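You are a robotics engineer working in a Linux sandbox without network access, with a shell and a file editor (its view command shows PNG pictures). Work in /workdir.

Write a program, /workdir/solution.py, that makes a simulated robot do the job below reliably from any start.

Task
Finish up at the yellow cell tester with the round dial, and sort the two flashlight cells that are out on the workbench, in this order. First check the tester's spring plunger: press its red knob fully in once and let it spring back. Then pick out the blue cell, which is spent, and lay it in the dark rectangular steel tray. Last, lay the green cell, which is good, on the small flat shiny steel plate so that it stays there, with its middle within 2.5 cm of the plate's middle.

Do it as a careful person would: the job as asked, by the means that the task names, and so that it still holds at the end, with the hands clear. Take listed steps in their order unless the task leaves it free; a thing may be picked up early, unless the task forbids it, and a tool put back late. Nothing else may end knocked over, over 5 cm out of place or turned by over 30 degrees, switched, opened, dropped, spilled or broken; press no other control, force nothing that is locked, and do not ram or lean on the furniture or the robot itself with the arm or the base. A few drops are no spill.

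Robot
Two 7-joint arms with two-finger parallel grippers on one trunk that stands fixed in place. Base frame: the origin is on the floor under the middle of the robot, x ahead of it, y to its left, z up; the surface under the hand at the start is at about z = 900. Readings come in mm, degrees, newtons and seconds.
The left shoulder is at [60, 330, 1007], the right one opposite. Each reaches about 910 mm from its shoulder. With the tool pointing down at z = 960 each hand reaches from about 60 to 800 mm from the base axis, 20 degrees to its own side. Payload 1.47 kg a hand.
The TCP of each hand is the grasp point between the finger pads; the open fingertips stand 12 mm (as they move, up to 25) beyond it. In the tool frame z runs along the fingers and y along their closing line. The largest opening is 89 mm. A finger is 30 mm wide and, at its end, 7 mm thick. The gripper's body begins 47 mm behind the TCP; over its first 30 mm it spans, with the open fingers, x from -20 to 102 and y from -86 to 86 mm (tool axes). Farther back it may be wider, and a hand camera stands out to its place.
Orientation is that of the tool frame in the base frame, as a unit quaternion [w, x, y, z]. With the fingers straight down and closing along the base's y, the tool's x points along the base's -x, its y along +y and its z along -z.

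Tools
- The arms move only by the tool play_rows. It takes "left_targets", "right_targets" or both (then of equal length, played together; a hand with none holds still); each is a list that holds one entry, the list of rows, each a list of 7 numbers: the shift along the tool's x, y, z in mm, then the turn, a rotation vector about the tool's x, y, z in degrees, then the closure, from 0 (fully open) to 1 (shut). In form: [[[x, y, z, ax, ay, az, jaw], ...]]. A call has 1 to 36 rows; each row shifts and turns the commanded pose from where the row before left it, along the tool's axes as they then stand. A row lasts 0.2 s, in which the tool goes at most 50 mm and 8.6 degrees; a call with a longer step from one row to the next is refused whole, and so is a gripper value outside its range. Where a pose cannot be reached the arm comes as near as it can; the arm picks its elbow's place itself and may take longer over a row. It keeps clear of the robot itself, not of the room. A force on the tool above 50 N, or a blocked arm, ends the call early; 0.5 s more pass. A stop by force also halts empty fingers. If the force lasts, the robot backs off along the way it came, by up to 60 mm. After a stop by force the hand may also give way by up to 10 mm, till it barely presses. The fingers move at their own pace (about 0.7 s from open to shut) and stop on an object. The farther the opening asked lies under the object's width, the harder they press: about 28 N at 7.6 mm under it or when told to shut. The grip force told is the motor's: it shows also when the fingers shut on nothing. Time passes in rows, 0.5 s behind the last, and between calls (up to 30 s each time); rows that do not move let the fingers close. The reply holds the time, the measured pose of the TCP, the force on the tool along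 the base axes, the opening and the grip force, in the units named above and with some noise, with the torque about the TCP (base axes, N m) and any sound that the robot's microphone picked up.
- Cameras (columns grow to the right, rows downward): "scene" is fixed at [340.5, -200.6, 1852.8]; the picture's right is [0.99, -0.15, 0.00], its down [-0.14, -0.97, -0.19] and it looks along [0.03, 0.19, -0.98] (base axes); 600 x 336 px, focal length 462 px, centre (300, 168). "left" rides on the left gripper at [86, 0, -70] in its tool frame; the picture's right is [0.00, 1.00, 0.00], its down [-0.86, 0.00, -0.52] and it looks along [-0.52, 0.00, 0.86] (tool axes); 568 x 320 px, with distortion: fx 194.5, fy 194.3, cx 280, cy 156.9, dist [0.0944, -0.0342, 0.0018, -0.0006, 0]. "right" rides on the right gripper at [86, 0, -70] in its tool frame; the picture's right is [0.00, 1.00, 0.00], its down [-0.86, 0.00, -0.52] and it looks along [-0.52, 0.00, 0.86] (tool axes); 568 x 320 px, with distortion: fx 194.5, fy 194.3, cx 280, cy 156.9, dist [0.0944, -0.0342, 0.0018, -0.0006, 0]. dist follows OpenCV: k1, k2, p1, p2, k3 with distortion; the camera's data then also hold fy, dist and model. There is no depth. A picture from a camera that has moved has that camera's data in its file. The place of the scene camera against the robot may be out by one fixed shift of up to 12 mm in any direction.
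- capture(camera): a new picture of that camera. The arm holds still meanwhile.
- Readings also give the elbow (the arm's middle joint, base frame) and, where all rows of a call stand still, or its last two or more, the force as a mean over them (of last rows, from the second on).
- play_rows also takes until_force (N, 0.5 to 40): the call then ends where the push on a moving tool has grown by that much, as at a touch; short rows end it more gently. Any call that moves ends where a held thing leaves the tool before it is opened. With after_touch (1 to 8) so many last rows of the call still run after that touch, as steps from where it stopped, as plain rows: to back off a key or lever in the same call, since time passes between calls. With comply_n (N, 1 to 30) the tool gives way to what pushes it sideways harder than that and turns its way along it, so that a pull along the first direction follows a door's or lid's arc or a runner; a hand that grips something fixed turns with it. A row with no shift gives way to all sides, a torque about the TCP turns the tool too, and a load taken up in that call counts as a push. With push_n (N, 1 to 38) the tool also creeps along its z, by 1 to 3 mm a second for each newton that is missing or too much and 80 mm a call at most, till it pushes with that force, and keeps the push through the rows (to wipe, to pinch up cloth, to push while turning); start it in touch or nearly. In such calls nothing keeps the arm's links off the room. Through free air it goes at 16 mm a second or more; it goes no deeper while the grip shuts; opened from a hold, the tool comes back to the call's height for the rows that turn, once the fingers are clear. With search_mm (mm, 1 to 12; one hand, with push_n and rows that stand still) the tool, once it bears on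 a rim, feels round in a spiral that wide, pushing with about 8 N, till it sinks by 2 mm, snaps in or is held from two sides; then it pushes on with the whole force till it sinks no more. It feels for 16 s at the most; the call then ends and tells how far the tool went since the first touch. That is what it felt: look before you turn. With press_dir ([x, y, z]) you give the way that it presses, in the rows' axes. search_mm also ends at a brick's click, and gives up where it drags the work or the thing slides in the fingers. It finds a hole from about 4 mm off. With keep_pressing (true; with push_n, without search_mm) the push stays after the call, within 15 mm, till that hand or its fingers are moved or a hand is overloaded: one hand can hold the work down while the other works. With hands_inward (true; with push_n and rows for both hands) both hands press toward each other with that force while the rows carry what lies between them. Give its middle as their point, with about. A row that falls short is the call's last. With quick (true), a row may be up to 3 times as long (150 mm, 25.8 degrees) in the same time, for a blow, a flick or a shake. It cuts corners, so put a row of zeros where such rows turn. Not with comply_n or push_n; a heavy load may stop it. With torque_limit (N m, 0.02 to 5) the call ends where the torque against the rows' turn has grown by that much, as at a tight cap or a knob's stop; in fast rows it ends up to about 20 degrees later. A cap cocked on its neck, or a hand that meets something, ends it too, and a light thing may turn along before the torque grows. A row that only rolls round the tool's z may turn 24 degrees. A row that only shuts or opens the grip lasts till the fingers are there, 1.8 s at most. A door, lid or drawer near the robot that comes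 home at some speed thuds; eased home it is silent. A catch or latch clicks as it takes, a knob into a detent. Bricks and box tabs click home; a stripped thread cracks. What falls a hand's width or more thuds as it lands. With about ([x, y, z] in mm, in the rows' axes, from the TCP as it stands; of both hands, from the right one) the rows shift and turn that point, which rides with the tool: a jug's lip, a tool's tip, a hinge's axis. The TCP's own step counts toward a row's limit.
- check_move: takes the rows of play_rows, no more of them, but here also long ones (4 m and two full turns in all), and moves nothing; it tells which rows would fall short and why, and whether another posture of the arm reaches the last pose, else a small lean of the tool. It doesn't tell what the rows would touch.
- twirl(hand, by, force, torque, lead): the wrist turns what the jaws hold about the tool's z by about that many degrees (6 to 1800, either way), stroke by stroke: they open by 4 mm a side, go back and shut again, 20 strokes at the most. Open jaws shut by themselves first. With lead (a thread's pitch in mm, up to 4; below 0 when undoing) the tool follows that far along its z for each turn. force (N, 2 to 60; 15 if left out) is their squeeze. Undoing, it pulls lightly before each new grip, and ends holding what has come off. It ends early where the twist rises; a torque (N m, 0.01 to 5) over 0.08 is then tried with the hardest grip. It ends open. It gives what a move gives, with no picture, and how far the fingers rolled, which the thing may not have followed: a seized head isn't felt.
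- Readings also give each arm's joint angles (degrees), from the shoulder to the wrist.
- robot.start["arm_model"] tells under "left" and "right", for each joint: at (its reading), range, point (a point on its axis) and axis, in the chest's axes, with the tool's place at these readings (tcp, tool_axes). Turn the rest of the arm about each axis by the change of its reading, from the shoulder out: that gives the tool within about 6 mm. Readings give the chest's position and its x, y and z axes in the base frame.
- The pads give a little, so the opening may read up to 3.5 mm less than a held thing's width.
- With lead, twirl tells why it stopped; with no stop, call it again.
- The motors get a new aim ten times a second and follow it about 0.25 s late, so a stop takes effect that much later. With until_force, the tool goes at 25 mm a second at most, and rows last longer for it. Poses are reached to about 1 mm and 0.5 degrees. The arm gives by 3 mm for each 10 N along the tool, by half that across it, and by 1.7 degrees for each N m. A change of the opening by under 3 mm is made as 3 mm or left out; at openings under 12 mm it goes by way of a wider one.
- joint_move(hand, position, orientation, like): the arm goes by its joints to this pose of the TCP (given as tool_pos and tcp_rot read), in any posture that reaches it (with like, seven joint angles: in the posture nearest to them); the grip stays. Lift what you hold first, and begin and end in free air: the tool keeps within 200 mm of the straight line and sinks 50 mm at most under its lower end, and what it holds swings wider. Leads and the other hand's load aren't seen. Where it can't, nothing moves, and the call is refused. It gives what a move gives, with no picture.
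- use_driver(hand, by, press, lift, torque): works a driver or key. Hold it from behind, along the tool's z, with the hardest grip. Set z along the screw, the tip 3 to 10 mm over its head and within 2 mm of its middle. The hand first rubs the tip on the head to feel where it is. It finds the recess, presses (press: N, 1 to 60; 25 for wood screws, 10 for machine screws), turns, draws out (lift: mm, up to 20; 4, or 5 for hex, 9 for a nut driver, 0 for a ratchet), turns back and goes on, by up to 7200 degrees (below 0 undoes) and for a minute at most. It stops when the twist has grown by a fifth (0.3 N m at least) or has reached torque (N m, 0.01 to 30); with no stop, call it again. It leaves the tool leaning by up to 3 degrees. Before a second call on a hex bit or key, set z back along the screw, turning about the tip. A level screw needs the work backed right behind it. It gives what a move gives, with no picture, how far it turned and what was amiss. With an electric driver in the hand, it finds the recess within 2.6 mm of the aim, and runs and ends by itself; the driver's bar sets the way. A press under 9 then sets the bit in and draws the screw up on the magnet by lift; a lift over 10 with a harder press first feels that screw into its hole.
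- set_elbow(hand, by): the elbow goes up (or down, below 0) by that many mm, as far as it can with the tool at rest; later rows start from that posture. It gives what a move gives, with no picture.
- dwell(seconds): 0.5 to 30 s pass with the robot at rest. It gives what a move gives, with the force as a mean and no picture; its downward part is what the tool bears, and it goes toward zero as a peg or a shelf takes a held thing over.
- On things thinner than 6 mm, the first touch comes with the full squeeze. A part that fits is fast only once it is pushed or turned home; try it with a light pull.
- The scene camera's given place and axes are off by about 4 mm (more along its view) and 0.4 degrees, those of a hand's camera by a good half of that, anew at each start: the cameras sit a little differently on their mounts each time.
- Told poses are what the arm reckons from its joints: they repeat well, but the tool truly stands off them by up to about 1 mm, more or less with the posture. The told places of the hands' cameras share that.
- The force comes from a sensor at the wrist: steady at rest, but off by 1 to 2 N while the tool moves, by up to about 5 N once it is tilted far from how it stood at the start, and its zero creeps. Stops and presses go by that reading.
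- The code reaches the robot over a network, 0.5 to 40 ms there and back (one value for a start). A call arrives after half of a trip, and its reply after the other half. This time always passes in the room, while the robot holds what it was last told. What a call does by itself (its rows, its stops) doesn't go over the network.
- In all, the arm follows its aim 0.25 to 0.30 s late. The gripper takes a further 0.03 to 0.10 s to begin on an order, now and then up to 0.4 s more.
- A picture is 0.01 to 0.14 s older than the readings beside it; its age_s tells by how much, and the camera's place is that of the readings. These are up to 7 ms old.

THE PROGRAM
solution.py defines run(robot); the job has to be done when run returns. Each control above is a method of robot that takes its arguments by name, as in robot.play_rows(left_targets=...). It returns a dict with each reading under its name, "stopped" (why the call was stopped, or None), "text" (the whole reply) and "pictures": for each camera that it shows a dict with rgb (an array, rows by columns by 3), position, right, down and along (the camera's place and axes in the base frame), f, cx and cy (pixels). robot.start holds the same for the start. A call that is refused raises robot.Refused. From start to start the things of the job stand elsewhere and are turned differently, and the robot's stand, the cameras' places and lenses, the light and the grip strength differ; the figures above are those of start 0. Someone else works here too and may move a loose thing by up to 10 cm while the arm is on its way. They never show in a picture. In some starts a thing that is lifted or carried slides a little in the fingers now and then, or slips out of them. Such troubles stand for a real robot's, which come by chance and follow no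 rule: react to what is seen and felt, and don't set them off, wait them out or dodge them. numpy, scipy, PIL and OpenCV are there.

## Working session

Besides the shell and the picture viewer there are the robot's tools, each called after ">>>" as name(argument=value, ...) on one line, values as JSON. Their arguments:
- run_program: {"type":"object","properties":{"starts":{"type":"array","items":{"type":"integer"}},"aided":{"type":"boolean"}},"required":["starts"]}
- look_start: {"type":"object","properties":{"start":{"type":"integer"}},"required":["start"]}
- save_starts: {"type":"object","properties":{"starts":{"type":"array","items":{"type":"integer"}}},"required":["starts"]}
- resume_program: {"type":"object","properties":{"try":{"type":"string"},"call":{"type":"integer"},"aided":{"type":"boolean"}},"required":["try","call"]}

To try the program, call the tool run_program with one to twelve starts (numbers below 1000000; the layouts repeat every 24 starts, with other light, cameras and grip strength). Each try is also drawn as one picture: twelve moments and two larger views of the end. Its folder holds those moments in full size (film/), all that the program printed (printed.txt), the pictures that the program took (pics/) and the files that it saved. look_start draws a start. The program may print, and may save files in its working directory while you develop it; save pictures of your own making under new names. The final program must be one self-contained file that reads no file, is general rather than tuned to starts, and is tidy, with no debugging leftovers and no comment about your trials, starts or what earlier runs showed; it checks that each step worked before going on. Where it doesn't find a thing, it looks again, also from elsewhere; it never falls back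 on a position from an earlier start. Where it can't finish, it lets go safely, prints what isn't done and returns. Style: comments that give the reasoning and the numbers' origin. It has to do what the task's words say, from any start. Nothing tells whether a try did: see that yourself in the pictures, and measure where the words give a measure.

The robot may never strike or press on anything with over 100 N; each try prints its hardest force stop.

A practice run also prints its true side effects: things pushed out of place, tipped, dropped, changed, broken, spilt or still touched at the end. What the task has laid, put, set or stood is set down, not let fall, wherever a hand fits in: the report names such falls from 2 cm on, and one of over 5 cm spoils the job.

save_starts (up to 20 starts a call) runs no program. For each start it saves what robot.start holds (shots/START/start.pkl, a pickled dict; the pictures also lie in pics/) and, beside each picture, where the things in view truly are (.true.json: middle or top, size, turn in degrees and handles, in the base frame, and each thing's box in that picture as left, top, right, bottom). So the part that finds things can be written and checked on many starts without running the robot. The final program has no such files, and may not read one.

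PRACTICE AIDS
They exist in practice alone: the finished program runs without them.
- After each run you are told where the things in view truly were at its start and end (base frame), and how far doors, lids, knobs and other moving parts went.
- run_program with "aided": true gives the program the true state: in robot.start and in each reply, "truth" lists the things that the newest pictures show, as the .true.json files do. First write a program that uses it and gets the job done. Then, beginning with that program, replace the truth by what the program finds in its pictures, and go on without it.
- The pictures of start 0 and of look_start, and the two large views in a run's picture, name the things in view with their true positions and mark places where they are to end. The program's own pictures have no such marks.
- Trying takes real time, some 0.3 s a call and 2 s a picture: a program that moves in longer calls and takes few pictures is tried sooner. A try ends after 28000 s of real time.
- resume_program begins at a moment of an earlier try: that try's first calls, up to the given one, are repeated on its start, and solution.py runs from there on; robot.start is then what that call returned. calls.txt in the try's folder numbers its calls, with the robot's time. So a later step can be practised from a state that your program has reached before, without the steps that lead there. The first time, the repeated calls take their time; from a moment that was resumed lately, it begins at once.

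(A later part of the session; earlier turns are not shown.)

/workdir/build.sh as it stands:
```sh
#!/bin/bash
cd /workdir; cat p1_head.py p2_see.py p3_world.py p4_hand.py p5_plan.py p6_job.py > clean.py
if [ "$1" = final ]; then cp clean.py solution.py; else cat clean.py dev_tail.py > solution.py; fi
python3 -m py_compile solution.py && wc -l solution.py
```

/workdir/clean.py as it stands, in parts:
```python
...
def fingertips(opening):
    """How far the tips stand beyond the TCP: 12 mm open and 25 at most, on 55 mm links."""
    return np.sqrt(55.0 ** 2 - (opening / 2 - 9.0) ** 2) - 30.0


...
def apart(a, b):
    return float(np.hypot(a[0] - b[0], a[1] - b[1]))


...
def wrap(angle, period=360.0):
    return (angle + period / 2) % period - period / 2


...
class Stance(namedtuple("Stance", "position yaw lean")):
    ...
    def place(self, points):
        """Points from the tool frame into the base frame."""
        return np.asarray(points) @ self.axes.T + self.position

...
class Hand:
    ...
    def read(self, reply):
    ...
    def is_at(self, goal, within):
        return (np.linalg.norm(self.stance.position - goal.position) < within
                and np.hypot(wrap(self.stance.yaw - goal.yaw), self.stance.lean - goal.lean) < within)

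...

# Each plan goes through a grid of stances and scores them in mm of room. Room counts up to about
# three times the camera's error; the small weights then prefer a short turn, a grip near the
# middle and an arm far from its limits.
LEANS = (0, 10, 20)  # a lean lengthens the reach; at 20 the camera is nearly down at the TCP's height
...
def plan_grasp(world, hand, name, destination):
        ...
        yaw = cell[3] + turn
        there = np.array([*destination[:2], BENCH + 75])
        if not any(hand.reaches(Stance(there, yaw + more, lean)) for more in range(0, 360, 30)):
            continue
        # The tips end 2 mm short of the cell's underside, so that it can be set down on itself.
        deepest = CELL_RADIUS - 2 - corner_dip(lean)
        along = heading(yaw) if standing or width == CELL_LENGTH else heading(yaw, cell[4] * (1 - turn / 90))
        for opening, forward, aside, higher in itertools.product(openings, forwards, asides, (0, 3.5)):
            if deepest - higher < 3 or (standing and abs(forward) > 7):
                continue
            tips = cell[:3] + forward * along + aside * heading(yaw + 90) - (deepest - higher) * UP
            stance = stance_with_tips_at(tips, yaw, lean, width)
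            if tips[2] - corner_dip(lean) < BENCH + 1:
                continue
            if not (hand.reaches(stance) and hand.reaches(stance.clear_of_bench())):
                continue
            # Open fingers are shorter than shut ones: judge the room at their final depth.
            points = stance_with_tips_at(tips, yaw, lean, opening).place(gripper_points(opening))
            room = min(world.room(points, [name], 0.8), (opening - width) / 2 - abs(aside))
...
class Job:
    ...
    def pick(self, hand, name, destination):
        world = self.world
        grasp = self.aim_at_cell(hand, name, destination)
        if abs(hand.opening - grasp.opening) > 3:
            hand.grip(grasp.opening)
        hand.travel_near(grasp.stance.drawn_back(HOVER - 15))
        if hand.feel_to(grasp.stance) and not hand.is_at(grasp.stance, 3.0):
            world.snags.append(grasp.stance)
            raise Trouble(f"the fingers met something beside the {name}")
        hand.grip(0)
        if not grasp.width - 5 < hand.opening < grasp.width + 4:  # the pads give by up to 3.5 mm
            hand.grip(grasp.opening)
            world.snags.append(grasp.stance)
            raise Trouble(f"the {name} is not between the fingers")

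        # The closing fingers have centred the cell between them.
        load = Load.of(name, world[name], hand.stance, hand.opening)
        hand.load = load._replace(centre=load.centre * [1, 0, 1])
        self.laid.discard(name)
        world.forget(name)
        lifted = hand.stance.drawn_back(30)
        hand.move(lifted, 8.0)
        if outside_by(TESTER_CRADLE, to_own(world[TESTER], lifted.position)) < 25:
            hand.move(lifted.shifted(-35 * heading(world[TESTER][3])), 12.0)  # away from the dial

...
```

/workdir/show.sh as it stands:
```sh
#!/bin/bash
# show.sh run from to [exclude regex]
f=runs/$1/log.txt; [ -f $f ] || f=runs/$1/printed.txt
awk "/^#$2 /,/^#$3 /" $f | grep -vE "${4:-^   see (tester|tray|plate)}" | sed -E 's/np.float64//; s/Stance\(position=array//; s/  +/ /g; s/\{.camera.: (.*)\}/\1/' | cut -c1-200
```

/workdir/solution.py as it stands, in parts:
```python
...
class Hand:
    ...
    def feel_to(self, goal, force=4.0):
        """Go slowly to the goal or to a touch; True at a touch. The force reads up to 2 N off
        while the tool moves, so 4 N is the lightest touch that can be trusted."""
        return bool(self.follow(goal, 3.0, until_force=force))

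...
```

>>> resume_program(try="031_start30000", call=39)

```text
start 30000: the program ran to its end; ended at 61 s after 0 calls; force stops 0; side effects: none; picture: runs/033_start30000/film.png
truly, at the start (base frame, mm): cell tester plunger middle [580.0, -127.0, 920.0], slid to -0.0 (shut 0.0, open 12.0); loose blue cell middle [572.0, -60.0, 928.0], turned -180.0 degrees; steel parts dish middle [413.0, -216.0, 915.0], turned 69.0 degrees; loose green cell middle [475.0, 14.0, 912.0], turned 90.0 degrees; steel plate middle [354.0, 155.0, 906.0], turned 21.0 degrees; thirteen millimetre wrench middle [280.0, -401.0, 902.0], turned 90.0 degrees; dry wheel bearing middle [400.0, -400.0, 909.0], turned 90.0 degrees; hub lug nut middle [700.0, 31.0, 917.0], turned 90.0 degrees; work light switch middle [421.0, 429.0, 933.0], turned to -24.0 degrees (shut -24.0, open 24.0); door remote door button middle [308.0, -593.0, 926.0], slid to -0.0 (shut 0.0, open 5.0); idler arm bushing middle [640.0, -400.0, 928.0], slid to 0.0 (shut 0.0, open 12.0); door remote middle [320.0, -590.0, 910.0], turned 105.0 degrees; work light middle [380.0, 500.0, 933.0], turned -180.0 degrees
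truly, at the end (base frame, mm): cell tester plunger middle [580.0, -127.0, 920.0], slid to -0.0 (shut 0.0, open 12.0); loose blue cell middle [572.0, -60.0, 928.0], turned -180.0 degrees; steel parts dish middle [413.0, -216.0, 915.0], turned 69.0 degrees; loose green cell middle [475.0, 14.0, 912.0], turned 90.0 degrees; steel plate middle [354.0, 155.0, 906.0], turned 21.0 degrees; hub lug nut middle [700.0, 31.0, 917.0], turned 90.0 degrees; work light switch middle [421.0, 429.0, 933.0], turned to -24.0 degrees (shut -24.0, open 24.0); work light middle [380.0, 500.0, 933.0], turned -180.0 degrees; hub lug nut middle [865.0, 51.0, 991.0], turned 90.0 degrees; hub lug nut middle [843.0, 119.0, 991.0], turned 90.0 degrees; idler arm bushing middle [640.0, -400.0, 928.0], slid to 0.0 (shut 0.0, open 12.0); flat light pack middle [380.0, 625.0, 933.0], turned -180.0 degrees; dry wheel bearing middle [400.0, -400.0, 909.0], turned 90.0 degrees; hub dust cap middle [900.0, 100.0, 1003.0], turned 90.0 degrees; bearing packer ram middle [900.0, -200.0, 1056.0], slid to -0.0 (shut 0.0, open 42.0); idler arm middle [654.0, -439.0, 915.0], turned -70.0 degrees
truly, parts that move: cell tester plunger slides from 0 (shut) to 12 (open) mm: -0 at the start, -0 to -0 on the way, -0 at the end; work light switch turns from -24 (shut) to 24 (open) degrees: -24 at the start, -24 to -24 on the way, -24 at the end; door remote door button slides from 0 (shut) to 5 (open) mm: -0 at the start, -0 to -0 on the way, -0 at the end; idler arm bushing slides from 0 (shut) to 12 (open) mm: 0 at the start, 0 to 0 on the way, 0 at the end; bearing packer ram slides from 0 (shut) to 42 (open) mm: -0 at the start, -0 to -0 on the way, -0 at the end
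[561.2, -59.6, 948.1] [0.0, -0.006, 1.0, 0.0] 37.6 stopped in row 12 (right hand): the force on the tool changed by as much as was asked; the commanded pose now lies on the row's line, as far along as the tool got
```

```bash
cd /workdir && ./build.sh final; grep -n "Grasp\b\|snag" p*.py
```

```text
1391 solution.py
p3_world.py:8:        self.snags = []  # stances that were barred by something the model does not hold
p5_plan.py:14:Grasp = namedtuple("Grasp", "stance opening width")
p5_plan.py:113:            cost += sum(5.0 for snag in world.snags if abs(wrap(snag.yaw - yaw, 180)) < 25
p5_plan.py:114:                        and apart(snag.place([0, 0, fingertips(width)]), tips) < 9)
p5_plan.py:118:                options.append((min(room, 5) + 0.2 * min(room, 9) - cost, Grasp(stance, opening, width)))
p5_plan.py:144:            cost += sum(5.0 for snag in world.snags if abs(wrap(snag.yaw - stance.yaw)) < 40
p5_plan.py:145:                        and apart(snag.position, stance.position) < 25)
p6_job.py:217:            world.snags.append(grasp.stance)
p6_job.py:222:            world.snags.append(grasp.stance)
p6_job.py:282:                world.snags.append(stance)
```

```bash
cd /workdir && python3 - <<'E'
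import re
p=open('p5_plan.py').read()
p=p.replace('''Grasp = namedtuple("Grasp", "stance opening width")
''','''BITE = 3.0  # tips that reach this far below a cell's axis have its widest part between the pads

Grasp = namedtuple("Grasp", "stance opening width slack")  # slack: how far short the tips may stop
''').replace('''in mm of room

BITE''','''in mm of room
BITE''')
old='''            if deepest - higher < 3 or (standing and abs(forward) > 7):
                continue
'''
new='''            slack = deepest - higher - BITE
            if slack < 0 or (standing and abs(forward) > 7):
                continue
'''
assert old in p; p=p.replace(old,new)
old='''            cost += sum(5.0 for snag in world.snags if abs(wrap(snag.yaw - yaw, 180)) < 25
                        and apart(snag.place([0, 0, fingertips(width)]), tips) < 9)
'''
new='''            # Avoid a grasp that was barred before; at another lean it may yet get past.
            cost += sum(5.0 - 0.1 * abs(snag.lean - lean) for snag in world.snags
                        if abs(wrap(snag.yaw - yaw, 180)) < 25
                        and apart(snag.place([0, 0, fingertips(width)]), tips) < 9)
'''
assert old in p; p=p.replace(old,new)
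old='''                options.append((min(room, 5) + 0.2 * min(room, 9) - cost, Grasp(stance, opening, width)))
'''
new='''                score = min(room, 5) + 0.2 * min(room, 9) - cost
                options.append((score, Grasp(stance, opening, width, slack)))
'''
assert old in p; p=p.replace(old,new)
open('p5_plan.py','w').write(p)
p=open('p6_job.py').read()
old='''not hand.is_at(grasp.stance, 3.0):
            world.snags'''
new='''not hand.is_at(grasp.stance, max(grasp.slack, 3.0)):
            world.snags'''
assert old in p; p=p.replace(old,new)
open('p6_job.py','w').write(p)
E
./build.sh; diff final_v1.py clean.py; awk 'length>110' clean.py | head
```

```text
1463 solution.py
851a852
> BITE = 3.0  # tips that reach this far below a cell's axis have its widest part between the pads
853c854
< Grasp = namedtuple("Grasp", "stance opening width")
---
> Grasp = namedtuple("Grasp", "stance opening width slack")  # slack: how far short the tips may stop
938c939,940
<             if deepest - higher < 3 or (standing and abs(forward) > 7):
---
>             slack = deepest - higher - BITE
>             if slack < 0 or (standing and abs(forward) > 7):
952c954,956
<             cost += sum(5.0 for snag in world.snags if abs(wrap(snag.yaw - yaw, 180)) < 25
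---
>             # Avoid a grasp that was barred before; at another lean it may yet get past.
>             cost += sum(5.0 - 0.1 * abs(snag.lean - lean) for snag in world.snags
>                         if abs(wrap(snag.yaw - yaw, 180)) < 25
957c961,962
<                 options.append((min(room, 5) + 0.2 * min(room, 9) - cost, Grasp(stance, opening, width)))
---
>                 score = min(room, 5) + 0.2 * min(room, 9) - cost
>                 options.append((score, Grasp(stance, opening, width, slack)))
1222c1227
<         if hand.feel_to(grasp.stance) and not hand.is_at(grasp.stance, 3.0):
---
>         if hand.feel_to(grasp.stance) and not hand.is_at(grasp.stance, max(grasp.slack, 3.0)):
```

>>> run_program(starts=[30000,22027,7], aided=true)

```text
start 30000: the program ran to its end; ended at 121 s after 71 calls; force stops 0; side effects: none; picture: runs/034_start30000/film.png
truly, at the start (base frame, mm): cell tester plunger middle [580.0, -127.0, 920.0], slid to -0.0 (shut 0.0, open 12.0); loose blue cell middle [572.0, -60.0, 928.0], turned -180.0 degrees; steel parts dish middle [413.0, -216.0, 915.0], turned 69.0 degrees; loose green cell middle [475.0, 14.0, 912.0], turned 90.0 degrees; steel plate middle [354.0, 155.0, 906.0], turned 21.0 degrees; thirteen millimetre wrench middle [280.0, -401.0, 902.0], turned 90.0 degrees; dry wheel bearing middle [400.0, -400.0, 909.0], turned 90.0 degrees; hub lug nut middle [700.0, 31.0, 917.0], turned 90.0 degrees; work light switch middle [421.0, 429.0, 933.0], turned to -24.0 degrees (shut -24.0, open 24.0); door remote door button middle [308.0, -593.0, 926.0], slid to -0.0 (shut 0.0, open 5.0); idler arm bushing middle [640.0, -400.0, 928.0], slid to 0.0 (shut 0.0, open 12.0); door remote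 middle [320.0, -590.0, 910.0], turned 105.0 degrees; work light middle [380.0, 500.0, 933.0], turned -180.0 degrees
truly, at the end (base frame, mm): cell tester plunger middle [580.0, -127.0, 920.0], slid to -0.0 (shut 0.0, open 12.0); loose blue cell middle [409.0, -215.0, 915.0], turned -178.0 degrees; steel parts dish middle [413.0, -216.0, 915.0], turned 69.0 degrees; loose green cell middle [354.0, 154.0, 924.0], turned 90.0 degrees; steel plate middle [354.0, 155.0, 906.0], turned 21.0 degrees; work light switch middle [421.0, 429.0, 933.0], turned to -24.0 degrees (shut -24.0, open 24.0); dry wheel bearing middle [400.0, -400.0, 909.0], turned 90.0 degrees; thirteen millimetre wrench middle [280.0, -401.0, 902.0], turned 90.0 degrees; work light middle [380.0, 500.0, 933.0], turned -180.0 degrees; door remote door button middle [308.0, -593.0, 926.0], slid to -0.0 (shut 0.0, open 5.0); door remote middle [320.0, -590.0, 910.0], turned 105.0 degrees; idler arm bushing middle [640.0, -400.0, 928.0], slid to 0.0 (shut 0.0, open 12.0); idler arm middle [654.0, -439.0, 915.0], turned -70.0 degrees; blue shop rag middle [615.0, -569.0, 912.0], its own corners [[668.0, -631.0, 903.0], [673.0, -622.0, 909.0], [689.0, -612.0, 910.0], [667.0, -630.0, 919.0]], 29% lying open
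truly, parts that move: cell tester plunger slides from 0 (shut) to 12 (open) mm: -0 at the start, -0 to 12 on the way, -0 at the end; work light switch turns from -24 (shut) to 24 (open) degrees: -24 at the start, -24 to -24 on the way, -24 at the end; door remote door button slides from 0 (shut) to 5 (open) mm: -0 at the start, -0 to -0 on the way, -0 at the end; idler arm bushing slides from 0 (shut) to 12 (open) mm: 0 at the start, 0 to 0 on the way, 0 at the end; bearing packer ram slides from 0 (shut) to 42 (open) mm: -0 at the start, -0 to -0 on the way, -0 at the end
Done.

start 22027: the program ran to its end; ended at 123 s after 71 calls; force stops 0; side effects: none; picture: runs/034_start22027/film.png
truly, at the start (base frame, mm): cell tester plunger middle [580.0, -127.0, 920.0], slid to -0.0 (shut 0.0, open 12.0); loose blue cell middle [572.0, -60.0, 928.0], turned -180.0 degrees; steel parts dish middle [455.0, -209.0, 915.0], turned -47.0 degrees; loose green cell middle [446.0, 115.0, 912.0], turned 90.0 degrees; steel plate middle [404.0, 6.0, 906.0], turned 130.0 degrees; thirteen millimetre wrench middle [280.0, -401.0, 902.0], turned 90.0 degrees; dry wheel bearing middle [400.0, -400.0, 909.0], turned 90.0 degrees; door remote door button middle [308.0, -593.0, 926.0], slid to -0.0 (shut 0.0, open 5.0); hub lug nut middle [700.0, 26.0, 917.0], turned 90.0 degrees; work light switch middle [421.0, 429.0, 933.0], turned to -24.0 degrees (shut -24.0, open 24.0); door remote middle [320.0, -590.0, 910.0], turned 105.0 degrees
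truly, at the end (base frame, mm): cell tester plunger middle [580.0, -127.0, 920.0], slid to -0.0 (shut 0.0, open 12.0); loose blue cell middle [354.0, -206.0, 915.0], turned -180.0 degrees; steel parts dish middle [359.0, -205.0, 915.0], turned -48.0 degrees; loose green cell middle [405.0, 7.0, 924.0], turned 90.0 degrees; steel plate middle [404.0, 6.0, 906.0], turned 130.0 degrees; work light switch middle [421.0, 429.0, 933.0], turned to -24.0 degrees (shut -24.0, open 24.0); dry wheel bearing middle [400.0, -400.0, 909.0], turned 90.0 degrees; thirteen millimetre wrench middle [280.0, -401.0, 902.0], turned 90.0 degrees; work light middle [380.0, 500.0, 933.0], turned -180.0 degrees; door remote door button middle [308.0, -593.0, 926.0], slid to -0.0 (shut 0.0, open 5.0); door remote middle [320.0, -590.0, 910.0], turned 105.0 degrees; idler arm bushing middle [640.0, -400.0, 928.0], slid to 0.0 (shut 0.0, open 12.0); idler arm middle [654.0, -439.0, 915.0], turned -70.0 degrees; blue shop rag middle [615.0, -569.0, 912.0], its own corners [[668.0, -631.0, 903.0], [673.0, -622.0, 909.0], [689.0, -612.0, 910.0], [667.0, -630.0, 919.0]], 29% lying open
truly, parts that move: cell tester plunger slides from 0 (shut) to 12 (open) mm: -0 at the start, -0 to 12 on the way, -0 at the end; door remote door button slides from 0 (shut) to 5 (open) mm: -0 at the start, -0 to -0 on the way, -0 at the end; work light switch turns from -24 (shut) to 24 (open) degrees: -24 at the start, -24 to -24 on the way, -24 at the end; bench cabinet middle first drawer slides from 0 (shut) to 294 (open) mm: 0 at the start, 0 to 0 on the way, 0 at the end; bearing packer ram slides from 0 (shut) to 42 (open) mm: -0 at the start, -0 to -0 on the way, -0 at the end; idler arm bushing slides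 from 0 (shut) to 12 (open) mm: 0 at the start, 0 to 0 on the way, 0 at the end
Done.

start 7: the program ran to its end; ended at 116 s after 67 calls; force stops 0; side effects: none; picture: runs/034_start7/film.png
truly, at the start (base frame, mm): cell tester plunger middle [580.0, -127.0, 920.0], slid to -0.0 (shut 0.0, open 12.0); loose blue cell middle [572.0, -60.0, 928.0], turned -180.0 degrees; steel parts dish middle [325.0, -213.0, 915.0], turned 81.0 degrees; loose green cell middle [438.0, -17.0, 912.0], turned 90.0 degrees; steel plate middle [348.0, 130.0, 906.0], turned 71.0 degrees; dry wheel bearing middle [400.0, -400.0, 909.0], turned 90.0 degrees; thirteen millimetre wrench middle [280.0, -400.0, 902.0], turned 90.0 degrees; hub lug nut middle [635.0, 80.0, 917.0], turned 90.0 degrees; work light switch middle [421.0, 429.0, 933.0], turned to -24.0 degrees (shut -24.0, open 24.0); bench cabinet right first drawer middle [393.0, -240.0, 743.0], slid to 0.0 (shut 0.0, open 294.0); idler arm bushing middle [640.0, -400.0, 928.0], slid to 0.0 (shut 0.0, open 12.0)
truly, at the end (base frame, mm): cell tester plunger middle [580.0, -127.0, 920.0], slid to -0.0 (shut 0.0, open 12.0); loose blue cell middle [325.0, -212.0, 915.0], turned -179.0 degrees; steel parts dish middle [325.0, -213.0, 915.0], turned 81.0 degrees; loose green cell middle [348.0, 131.0, 924.0], turned 90.0 degrees; steel plate middle [348.0, 130.0, 906.0], turned 71.0 degrees; work light switch middle [421.0, 429.0, 933.0], turned to -24.0 degrees (shut -24.0, open 24.0); dry wheel bearing middle [400.0, -400.0, 909.0], turned 90.0 degrees; thirteen millimetre wrench middle [280.0, -400.0, 902.0], turned 90.0 degrees; work light middle [380.0, 500.0, 933.0], turned -180.0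 degrees; door remote door button middle [309.0, -593.0, 926.0], slid to -0.0 (shut 0.0, open 5.0); door remote middle [320.0, -590.0, 910.0], turned 105.0 degrees; flat light pack middle [380.0, 626.0, 933.0], turned -180.0 degrees; idler arm bushing middle [640.0, -400.0, 928.0], slid to 0.0 (shut 0.0, open 12.0); idler arm middle [655.0, -439.0, 915.0], turned -70.0 degrees; blue shop rag middle [615.0, -568.0, 912.0], its own corners [[668.0, -631.0, 903.0], [673.0, -621.0, 909.0], [689.0, -611.0, 910.0], [668.0, -630.0, 919.0]], 29% lying open; bench cabinet middle first drawer middle [392.0, 391.0, 743.0], slid to 0.0 (shut 0.0, open 294.0)
truly, parts that move: cell tester plunger slides from 0 (shut) to 12 (open) mm: -0 at the start, -0 to 12 on the way, -0 at the end; work light switch turns from -24 (shut) to 24 (open) degrees: -24 at the start, -24 to -24 on the way, -24 at the end; bench cabinet right first drawer slides from 0 (shut) to 294 (open) mm: 0 at the start, 0 to 0 on the way, 0 at the end; idler arm bushing slides from 0 (shut) to 12 (open) mm: 0 at the start, 0 to 0 on the way, 0 at the end; bench cabinet middle first drawer slides from 0 (shut) to 294 (open) mm: 0 at the start, 0 to 0 on the way, 0 at the end; bearing packer ram slides from 0 (shut) to 42 (open) mm: -0 at the start, -0 to -0 on the way, -0 at the end; door remote door button slides from 0 (shut) to 5 (open) mm: -0 at the start, -0 to -0 on the way, -0 at the end; bench cabinet right second drawer slides from 0 (shut) to 294 (open) mm: 0 at the start, 0 to 0 on the way, 0 at the end
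Done.
```

```bash
cd /workdir && for r in 034_start30000 034_start22027 034_start7; do echo == $r; ./show.sh $r 24 37 '^   see (tray|plate|green)'; done
```

```text
== 034_start30000
#24 capture 'right' 
 see tester True [587.2 -58. 900. -0.1 0. ] m0.85 s1.00 e3.0 ERR [ 7.2 2. 0. -0.1 0. ]
 see blue cell True [578.3 -58. 928. -0. 0. ] m1.00 s1.00 e3.3 ERR [ 6.3 2. 0. -0. 0. ]
 plan_grasp -> Grasp(stance=([555.8, -59.5, 946.5]), yaw=(-0.006365962656713853), lean=20), opening=38, width=24.0, slack=np.float64(1.869697850114969)) (0.8s)
#25 t=40.5 r 4r [535.8, -60.3, 1035.4] F[-0.3, -0.1, -0.3] w37.6 J[84, 1, -51, 110, -12, 52, -141] 
#26 t=41.7 r 3r [546.0, -59.1, 1008.9] F[-0.1, -0.1, -0.4] w37.6 J[82, 4, -51, 112, -8, 47, -143] 
#27 capture 'right' 
 see tester False [587.2 -58. 900. -0.1 0. ] m0.67 s0.71 e3.0 ERR [ 7.2 2. 0. -0.1 0. ]
 see blue cell True [582. -58.4 928. 1.4 0. ] m1.00 s1.00 e3.0 ERR [10. 1.6 0. 1.4 0. ]
 plan_grasp -> Grasp(stance=([563.1, -60.4, 942.9]), yaw=(1.3540464346287535), lean=0), opening=38, width=24.0, slack=np.float64(7.0)) (0.7s)
#28 t=45.1 r 5r [563.4, -60.8, 974.0] F[-0.2, 0.3, 0.0] w37.6 J[65, 25, -46, 90, 18, 72, -165] 
#29 t=48.0 r 12r feel [562.9, -60.5, 949.5] F[-0.1, 0.1, -0.1] w37.6 J[64, 25, -44, 94, 19, 67, -166] ['stopped in row 12 (right hand): the force on the tool changed by as much as was asked; the comma
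#30 t=49.5 r 4r [562.9, -60.3, 949.8] F[-0.1, 0.7, 0.7] w23.6 J[64, 25, -44, 94, 19, 67, -166] 
#31 t=51.1 r 5r [562.6, -59.9, 979.2] F[-0.6, 0.0, -0.7] w23.6 J[64, 24, -44, 90, 17, 72, -164] 
#32 t=52.4 r 4r [527.8, -61.0, 980.0] F[-0.2, 0.2, -0.9] w23.6 J[70, 17, -45, 99, 12, 68, -160] 
 plan_release -> ([ 399.3, -215.4, 936.8]), yaw=(1.374297367791463), lean=np.float64(0.6860680512572371)) (0.1s)
 carrying_height -> 1008.8222431665923 (0.0s)
#33 t=53.9 r 4r [527.9, -60.8, 1008.7] F[0.0, -0.1, -0.9] w23.6 J[71, 16, -47, 95, 12, 73, -159] 
#34 t=56.9 r 12r [399.5, -215.6, 1008.8] F[-0.1, 0.0, -0.8] w23.6 J[67, -32, -40, 132, -21, 74, -143] 
#35 capture 'right' 
#36 t=63.1 r 28r feel [400.5, -214.9, 936.9] F[-0.3, -0.3, 0.0] w23.6 J[67, -28, -44, 141, -22, 60, -143] ['stopped in row 26 (right hand): the force on the tool changed by as much as was asked; the c
#37 t=64.7 r 4r [400.5, -214.9, 936.9] F[-0.2, 0.0, 0.0] w37.6 J[67, -28, -44, 141, -22, 60, -143] 
== 034_start22027
#24 capture 'right' 
 see tester False [585.1 -59.2 900. -0. 0. ] m0.80 s0.58 e3.0 ERR [ 5.1 0.8 0. -0. 0. ]
 see blue cell True [577.5 -53.5 928. 0. 0. ] m0.00 s0.38 e3.0 ERR [5.5 6.5 0. 0. 0. ]
#25 t=39.4 r 10r [577.3, -54.0, 1070.1] F[0.1, 0.4, 0.0] w88.8 J[57, 29, -44, 68, 20, 90, -166] 
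#26 capture 'right' 
 see tester True [585.1 -59.2 900. -0. 0. ] m0.63 s1.00 e3.0 ERR [ 5.1 0.8 0. -0. 0. ]
 see blue cell True [575.8 -60. 928. -0.2 0. ] m1.00 s1.00 e3.3 ERR [ 3.8 -0. 0. -0.2 0. ]
 plan_grasp -> Grasp(stance=([557.5, -59.9, 945.1]), yaw=(-0.21389520361935935), lean=10), opening=38, width=24.0, slack=np.float64(4.395277334996045)) (0.7s)
#27 t=42.6 r 3r [547.1, -59.3, 1034.9] F[-0.3, 0.0, 0.1] w37.6 J[75, 12, -49, 98, 5, 65, -153] 
#28 t=43.8 r 3r [552.6, -59.6, 1009.3] F[-0.3, 0.3, 0.0] w37.6 J[74, 14, -48, 100, 6, 61, -154] 
#29 capture 'right' 
 see tester False [585.1 -59.2 900. -0. 0. ] m0.54 s0.58 e3.0 ERR [ 5.1 0.8 0. -0. 0. ]
 see blue cell True [579.7 -60. 928. -0. 0. ] m0.98 s1.00 e3.0 ERR [ 7.7 0. 0. -0. 0. ]
 plan_grasp -> Grasp(stance=([560.7, -60. , 942.9]), yaw=(-0.040464797182905715), lean=0), opening=38, width=24.0, slack=np.float64(7.0)) (0.7s)
#30 t=47.0 r 5r [560.3, -60.3, 972.6] F[-0.3, 0.3, -0.1] w37.6 J[65, 25, -45, 90, 18, 72, -164] 
#31 t=49.7 r 11r feel [560.4, -60.4, 946.7] F[0.0, 0.2, 0.2] w37.6 J[64, 26, -44, 94, 19, 68, -164] ['stopped in row 11 (right hand): the force on the tool changed by as much as was asked; the command
#32 t=51.5 r 4r [560.4, -60.3, 946.9] F[-0.1, 0.4, 0.1] w23.7 J[64, 26, -44, 93, 19, 68, -164] 
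#33 t=53.0 r 5r [560.6, -61.0, 976.9] F[-0.4, 0.2, -0.8] w23.7 J[64, 24, -44, 90, 17, 72, -163] 
#34 t=54.4 r 4r [525.4, -59.3, 976.2] F[-0.2, 0.2, -0.7] w23.7 J[69, 17, -45, 99, 13, 69, -159] 
 plan_release -> ([ 342. , -205.9, 933.9]), yaw=(0.2291825832945165), lean=np.float64(-0.11459106246551529)) (0.1s)
 carrying_height -> 1005.8999999994684 (0.0s)
#35 t=55.9 r 4r [525.1, -59.4, 1006.6] F[-0.2, 0.3, -0.7] w23.7 J[69, 16, -44, 95, 11, 73, -158] 
#36 t=59.0 r 13r [342.5, -206.5, 1005.3] F[0.0, 0.3, -0.3] w23.7 J[66, -41, -33, 139, -21, 77, -135] 
#37 capture 'right' 
== 034_start7
#24 t=37.7 r 3r [549.0, -58.5, 1009.0] F[0.0, 0.1, 0.3] w38.4 J[72, 12, -45, 101, 4, 60, -153] 
#25 capture 'right' 
 see tester False [581.3 -58.1 900. -0. 0. ] m0.63 s0.55 e3.0 ERR [ 1.3 1.9 0. -0. 0. ]
 see blue cell True [574.9 -58.6 928. 0.9 0. ] m0.98 s1.00 e3.0 ERR [2.9 1.4 0. 0.9 0. ]
 plan_grasp -> Grasp(stance=([552.4, -58.9, 946.5]), yaw=(0.8560053828001624), lean=20), opening=38, width=24.0, slack=np.float64(1.869697850114969)) (0.8s)
#26 t=41.2 r 5r [542.2, -58.4, 975.4] F[0.4, -0.2, 0.2] w38.4 J[77, 5, -46, 116, -8, 42, -143] 
#27 t=44.2 r 12r feel [552.9, -60.6, 946.5] F[0.2, -0.1, 0.2] w38.4 J[74, 10, -45, 117, -4, 38, -147] 
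#28 t=46.0 r 4r [552.9, -60.6, 946.7] F[0.3, -0.4, 0.6] w23.6 J[74, 10, -45, 117, -4, 38, -147] 
#29 t=47.5 r 5r [542.3, -60.2, 975.2] F[0.2, 0.1, -0.3] w23.6 J[76, 5, -45, 116, -8, 42, -143] 
#30 t=48.8 r 4r [507.9, -60.4, 974.5] F[0.3, -0.1, -0.6] w23.6 J[78, -1, -43, 122, -17, 43, -135] 
 plan_release -> ([ 303.2, -212.3, 933.7]), yaw=(1.05517372485159), lean=np.float64(20.036295001300996)) (0.1s)
 carrying_height -> 1005.7058891676056 (0.0s)
#31 t=50.3 r 4r [508.2, -61.1, 1005.6] F[0.3, 0.0, -0.4] w23.6 J[78, -3, -42, 119, -18, 48, -135] 
#32 t=53.7 r 14r [301.8, -210.6, 1005.5] F[0.2, -0.1, -0.5] w23.6 J[66, -64, -21, 157, -36, 75, -119] 
#33 capture 'right' 
#34 t=60.0 r 28r feel [306.1, -213.0, 933.6] F[-0.1, -0.3, 0.6] w23.6 J[63, -63, -28, 167, -44, 64, -117] ['stopped in row 27 (right hand): the force on the tool changed by as much as was asked; the c
#35 t=61.6 r 4r [306.1, -213.0, 933.6] F[0.3, -0.1, 0.3] w38.0 J[63, -63, -28, 167, -44, 64, -117] 
#36 t=63.5 r 7r [289.5, -212.7, 976.2] F[0.0, -0.1, 0.3] w38.0 J[65, -67, -21, 163, -37, 73, -118] 
#37 t=65.1 r 5r [268.1, -213.0, 1034.7] F[0.2, -0.1, 0.2] w38.0 J[67, -68, -13, 155, -30, 83, -119] 
```

```bash
cd /workdir && python3 - <<'E'
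p=open('p6_job.py').read()
old='''        if hand.feel_to(grasp.stance) and not hand.is_at(grasp.stance, max(grasp.slack, 3.0)):
'''
new='''        # A touch on the way down does not matter if the tips are deep enough by then.
'''+old
assert old in p; open('p6_job.py','w').write(p.replace(old,new))
E
./build.sh final; cp solution.py final_v2.py; grep -n "DEV\|open(\|pickle\|truth" solution.py; python3 -m pyflakes solution.py 2>&1 | head
```

```text
1397 solution.py
python3.13: No module named pyflakes
```

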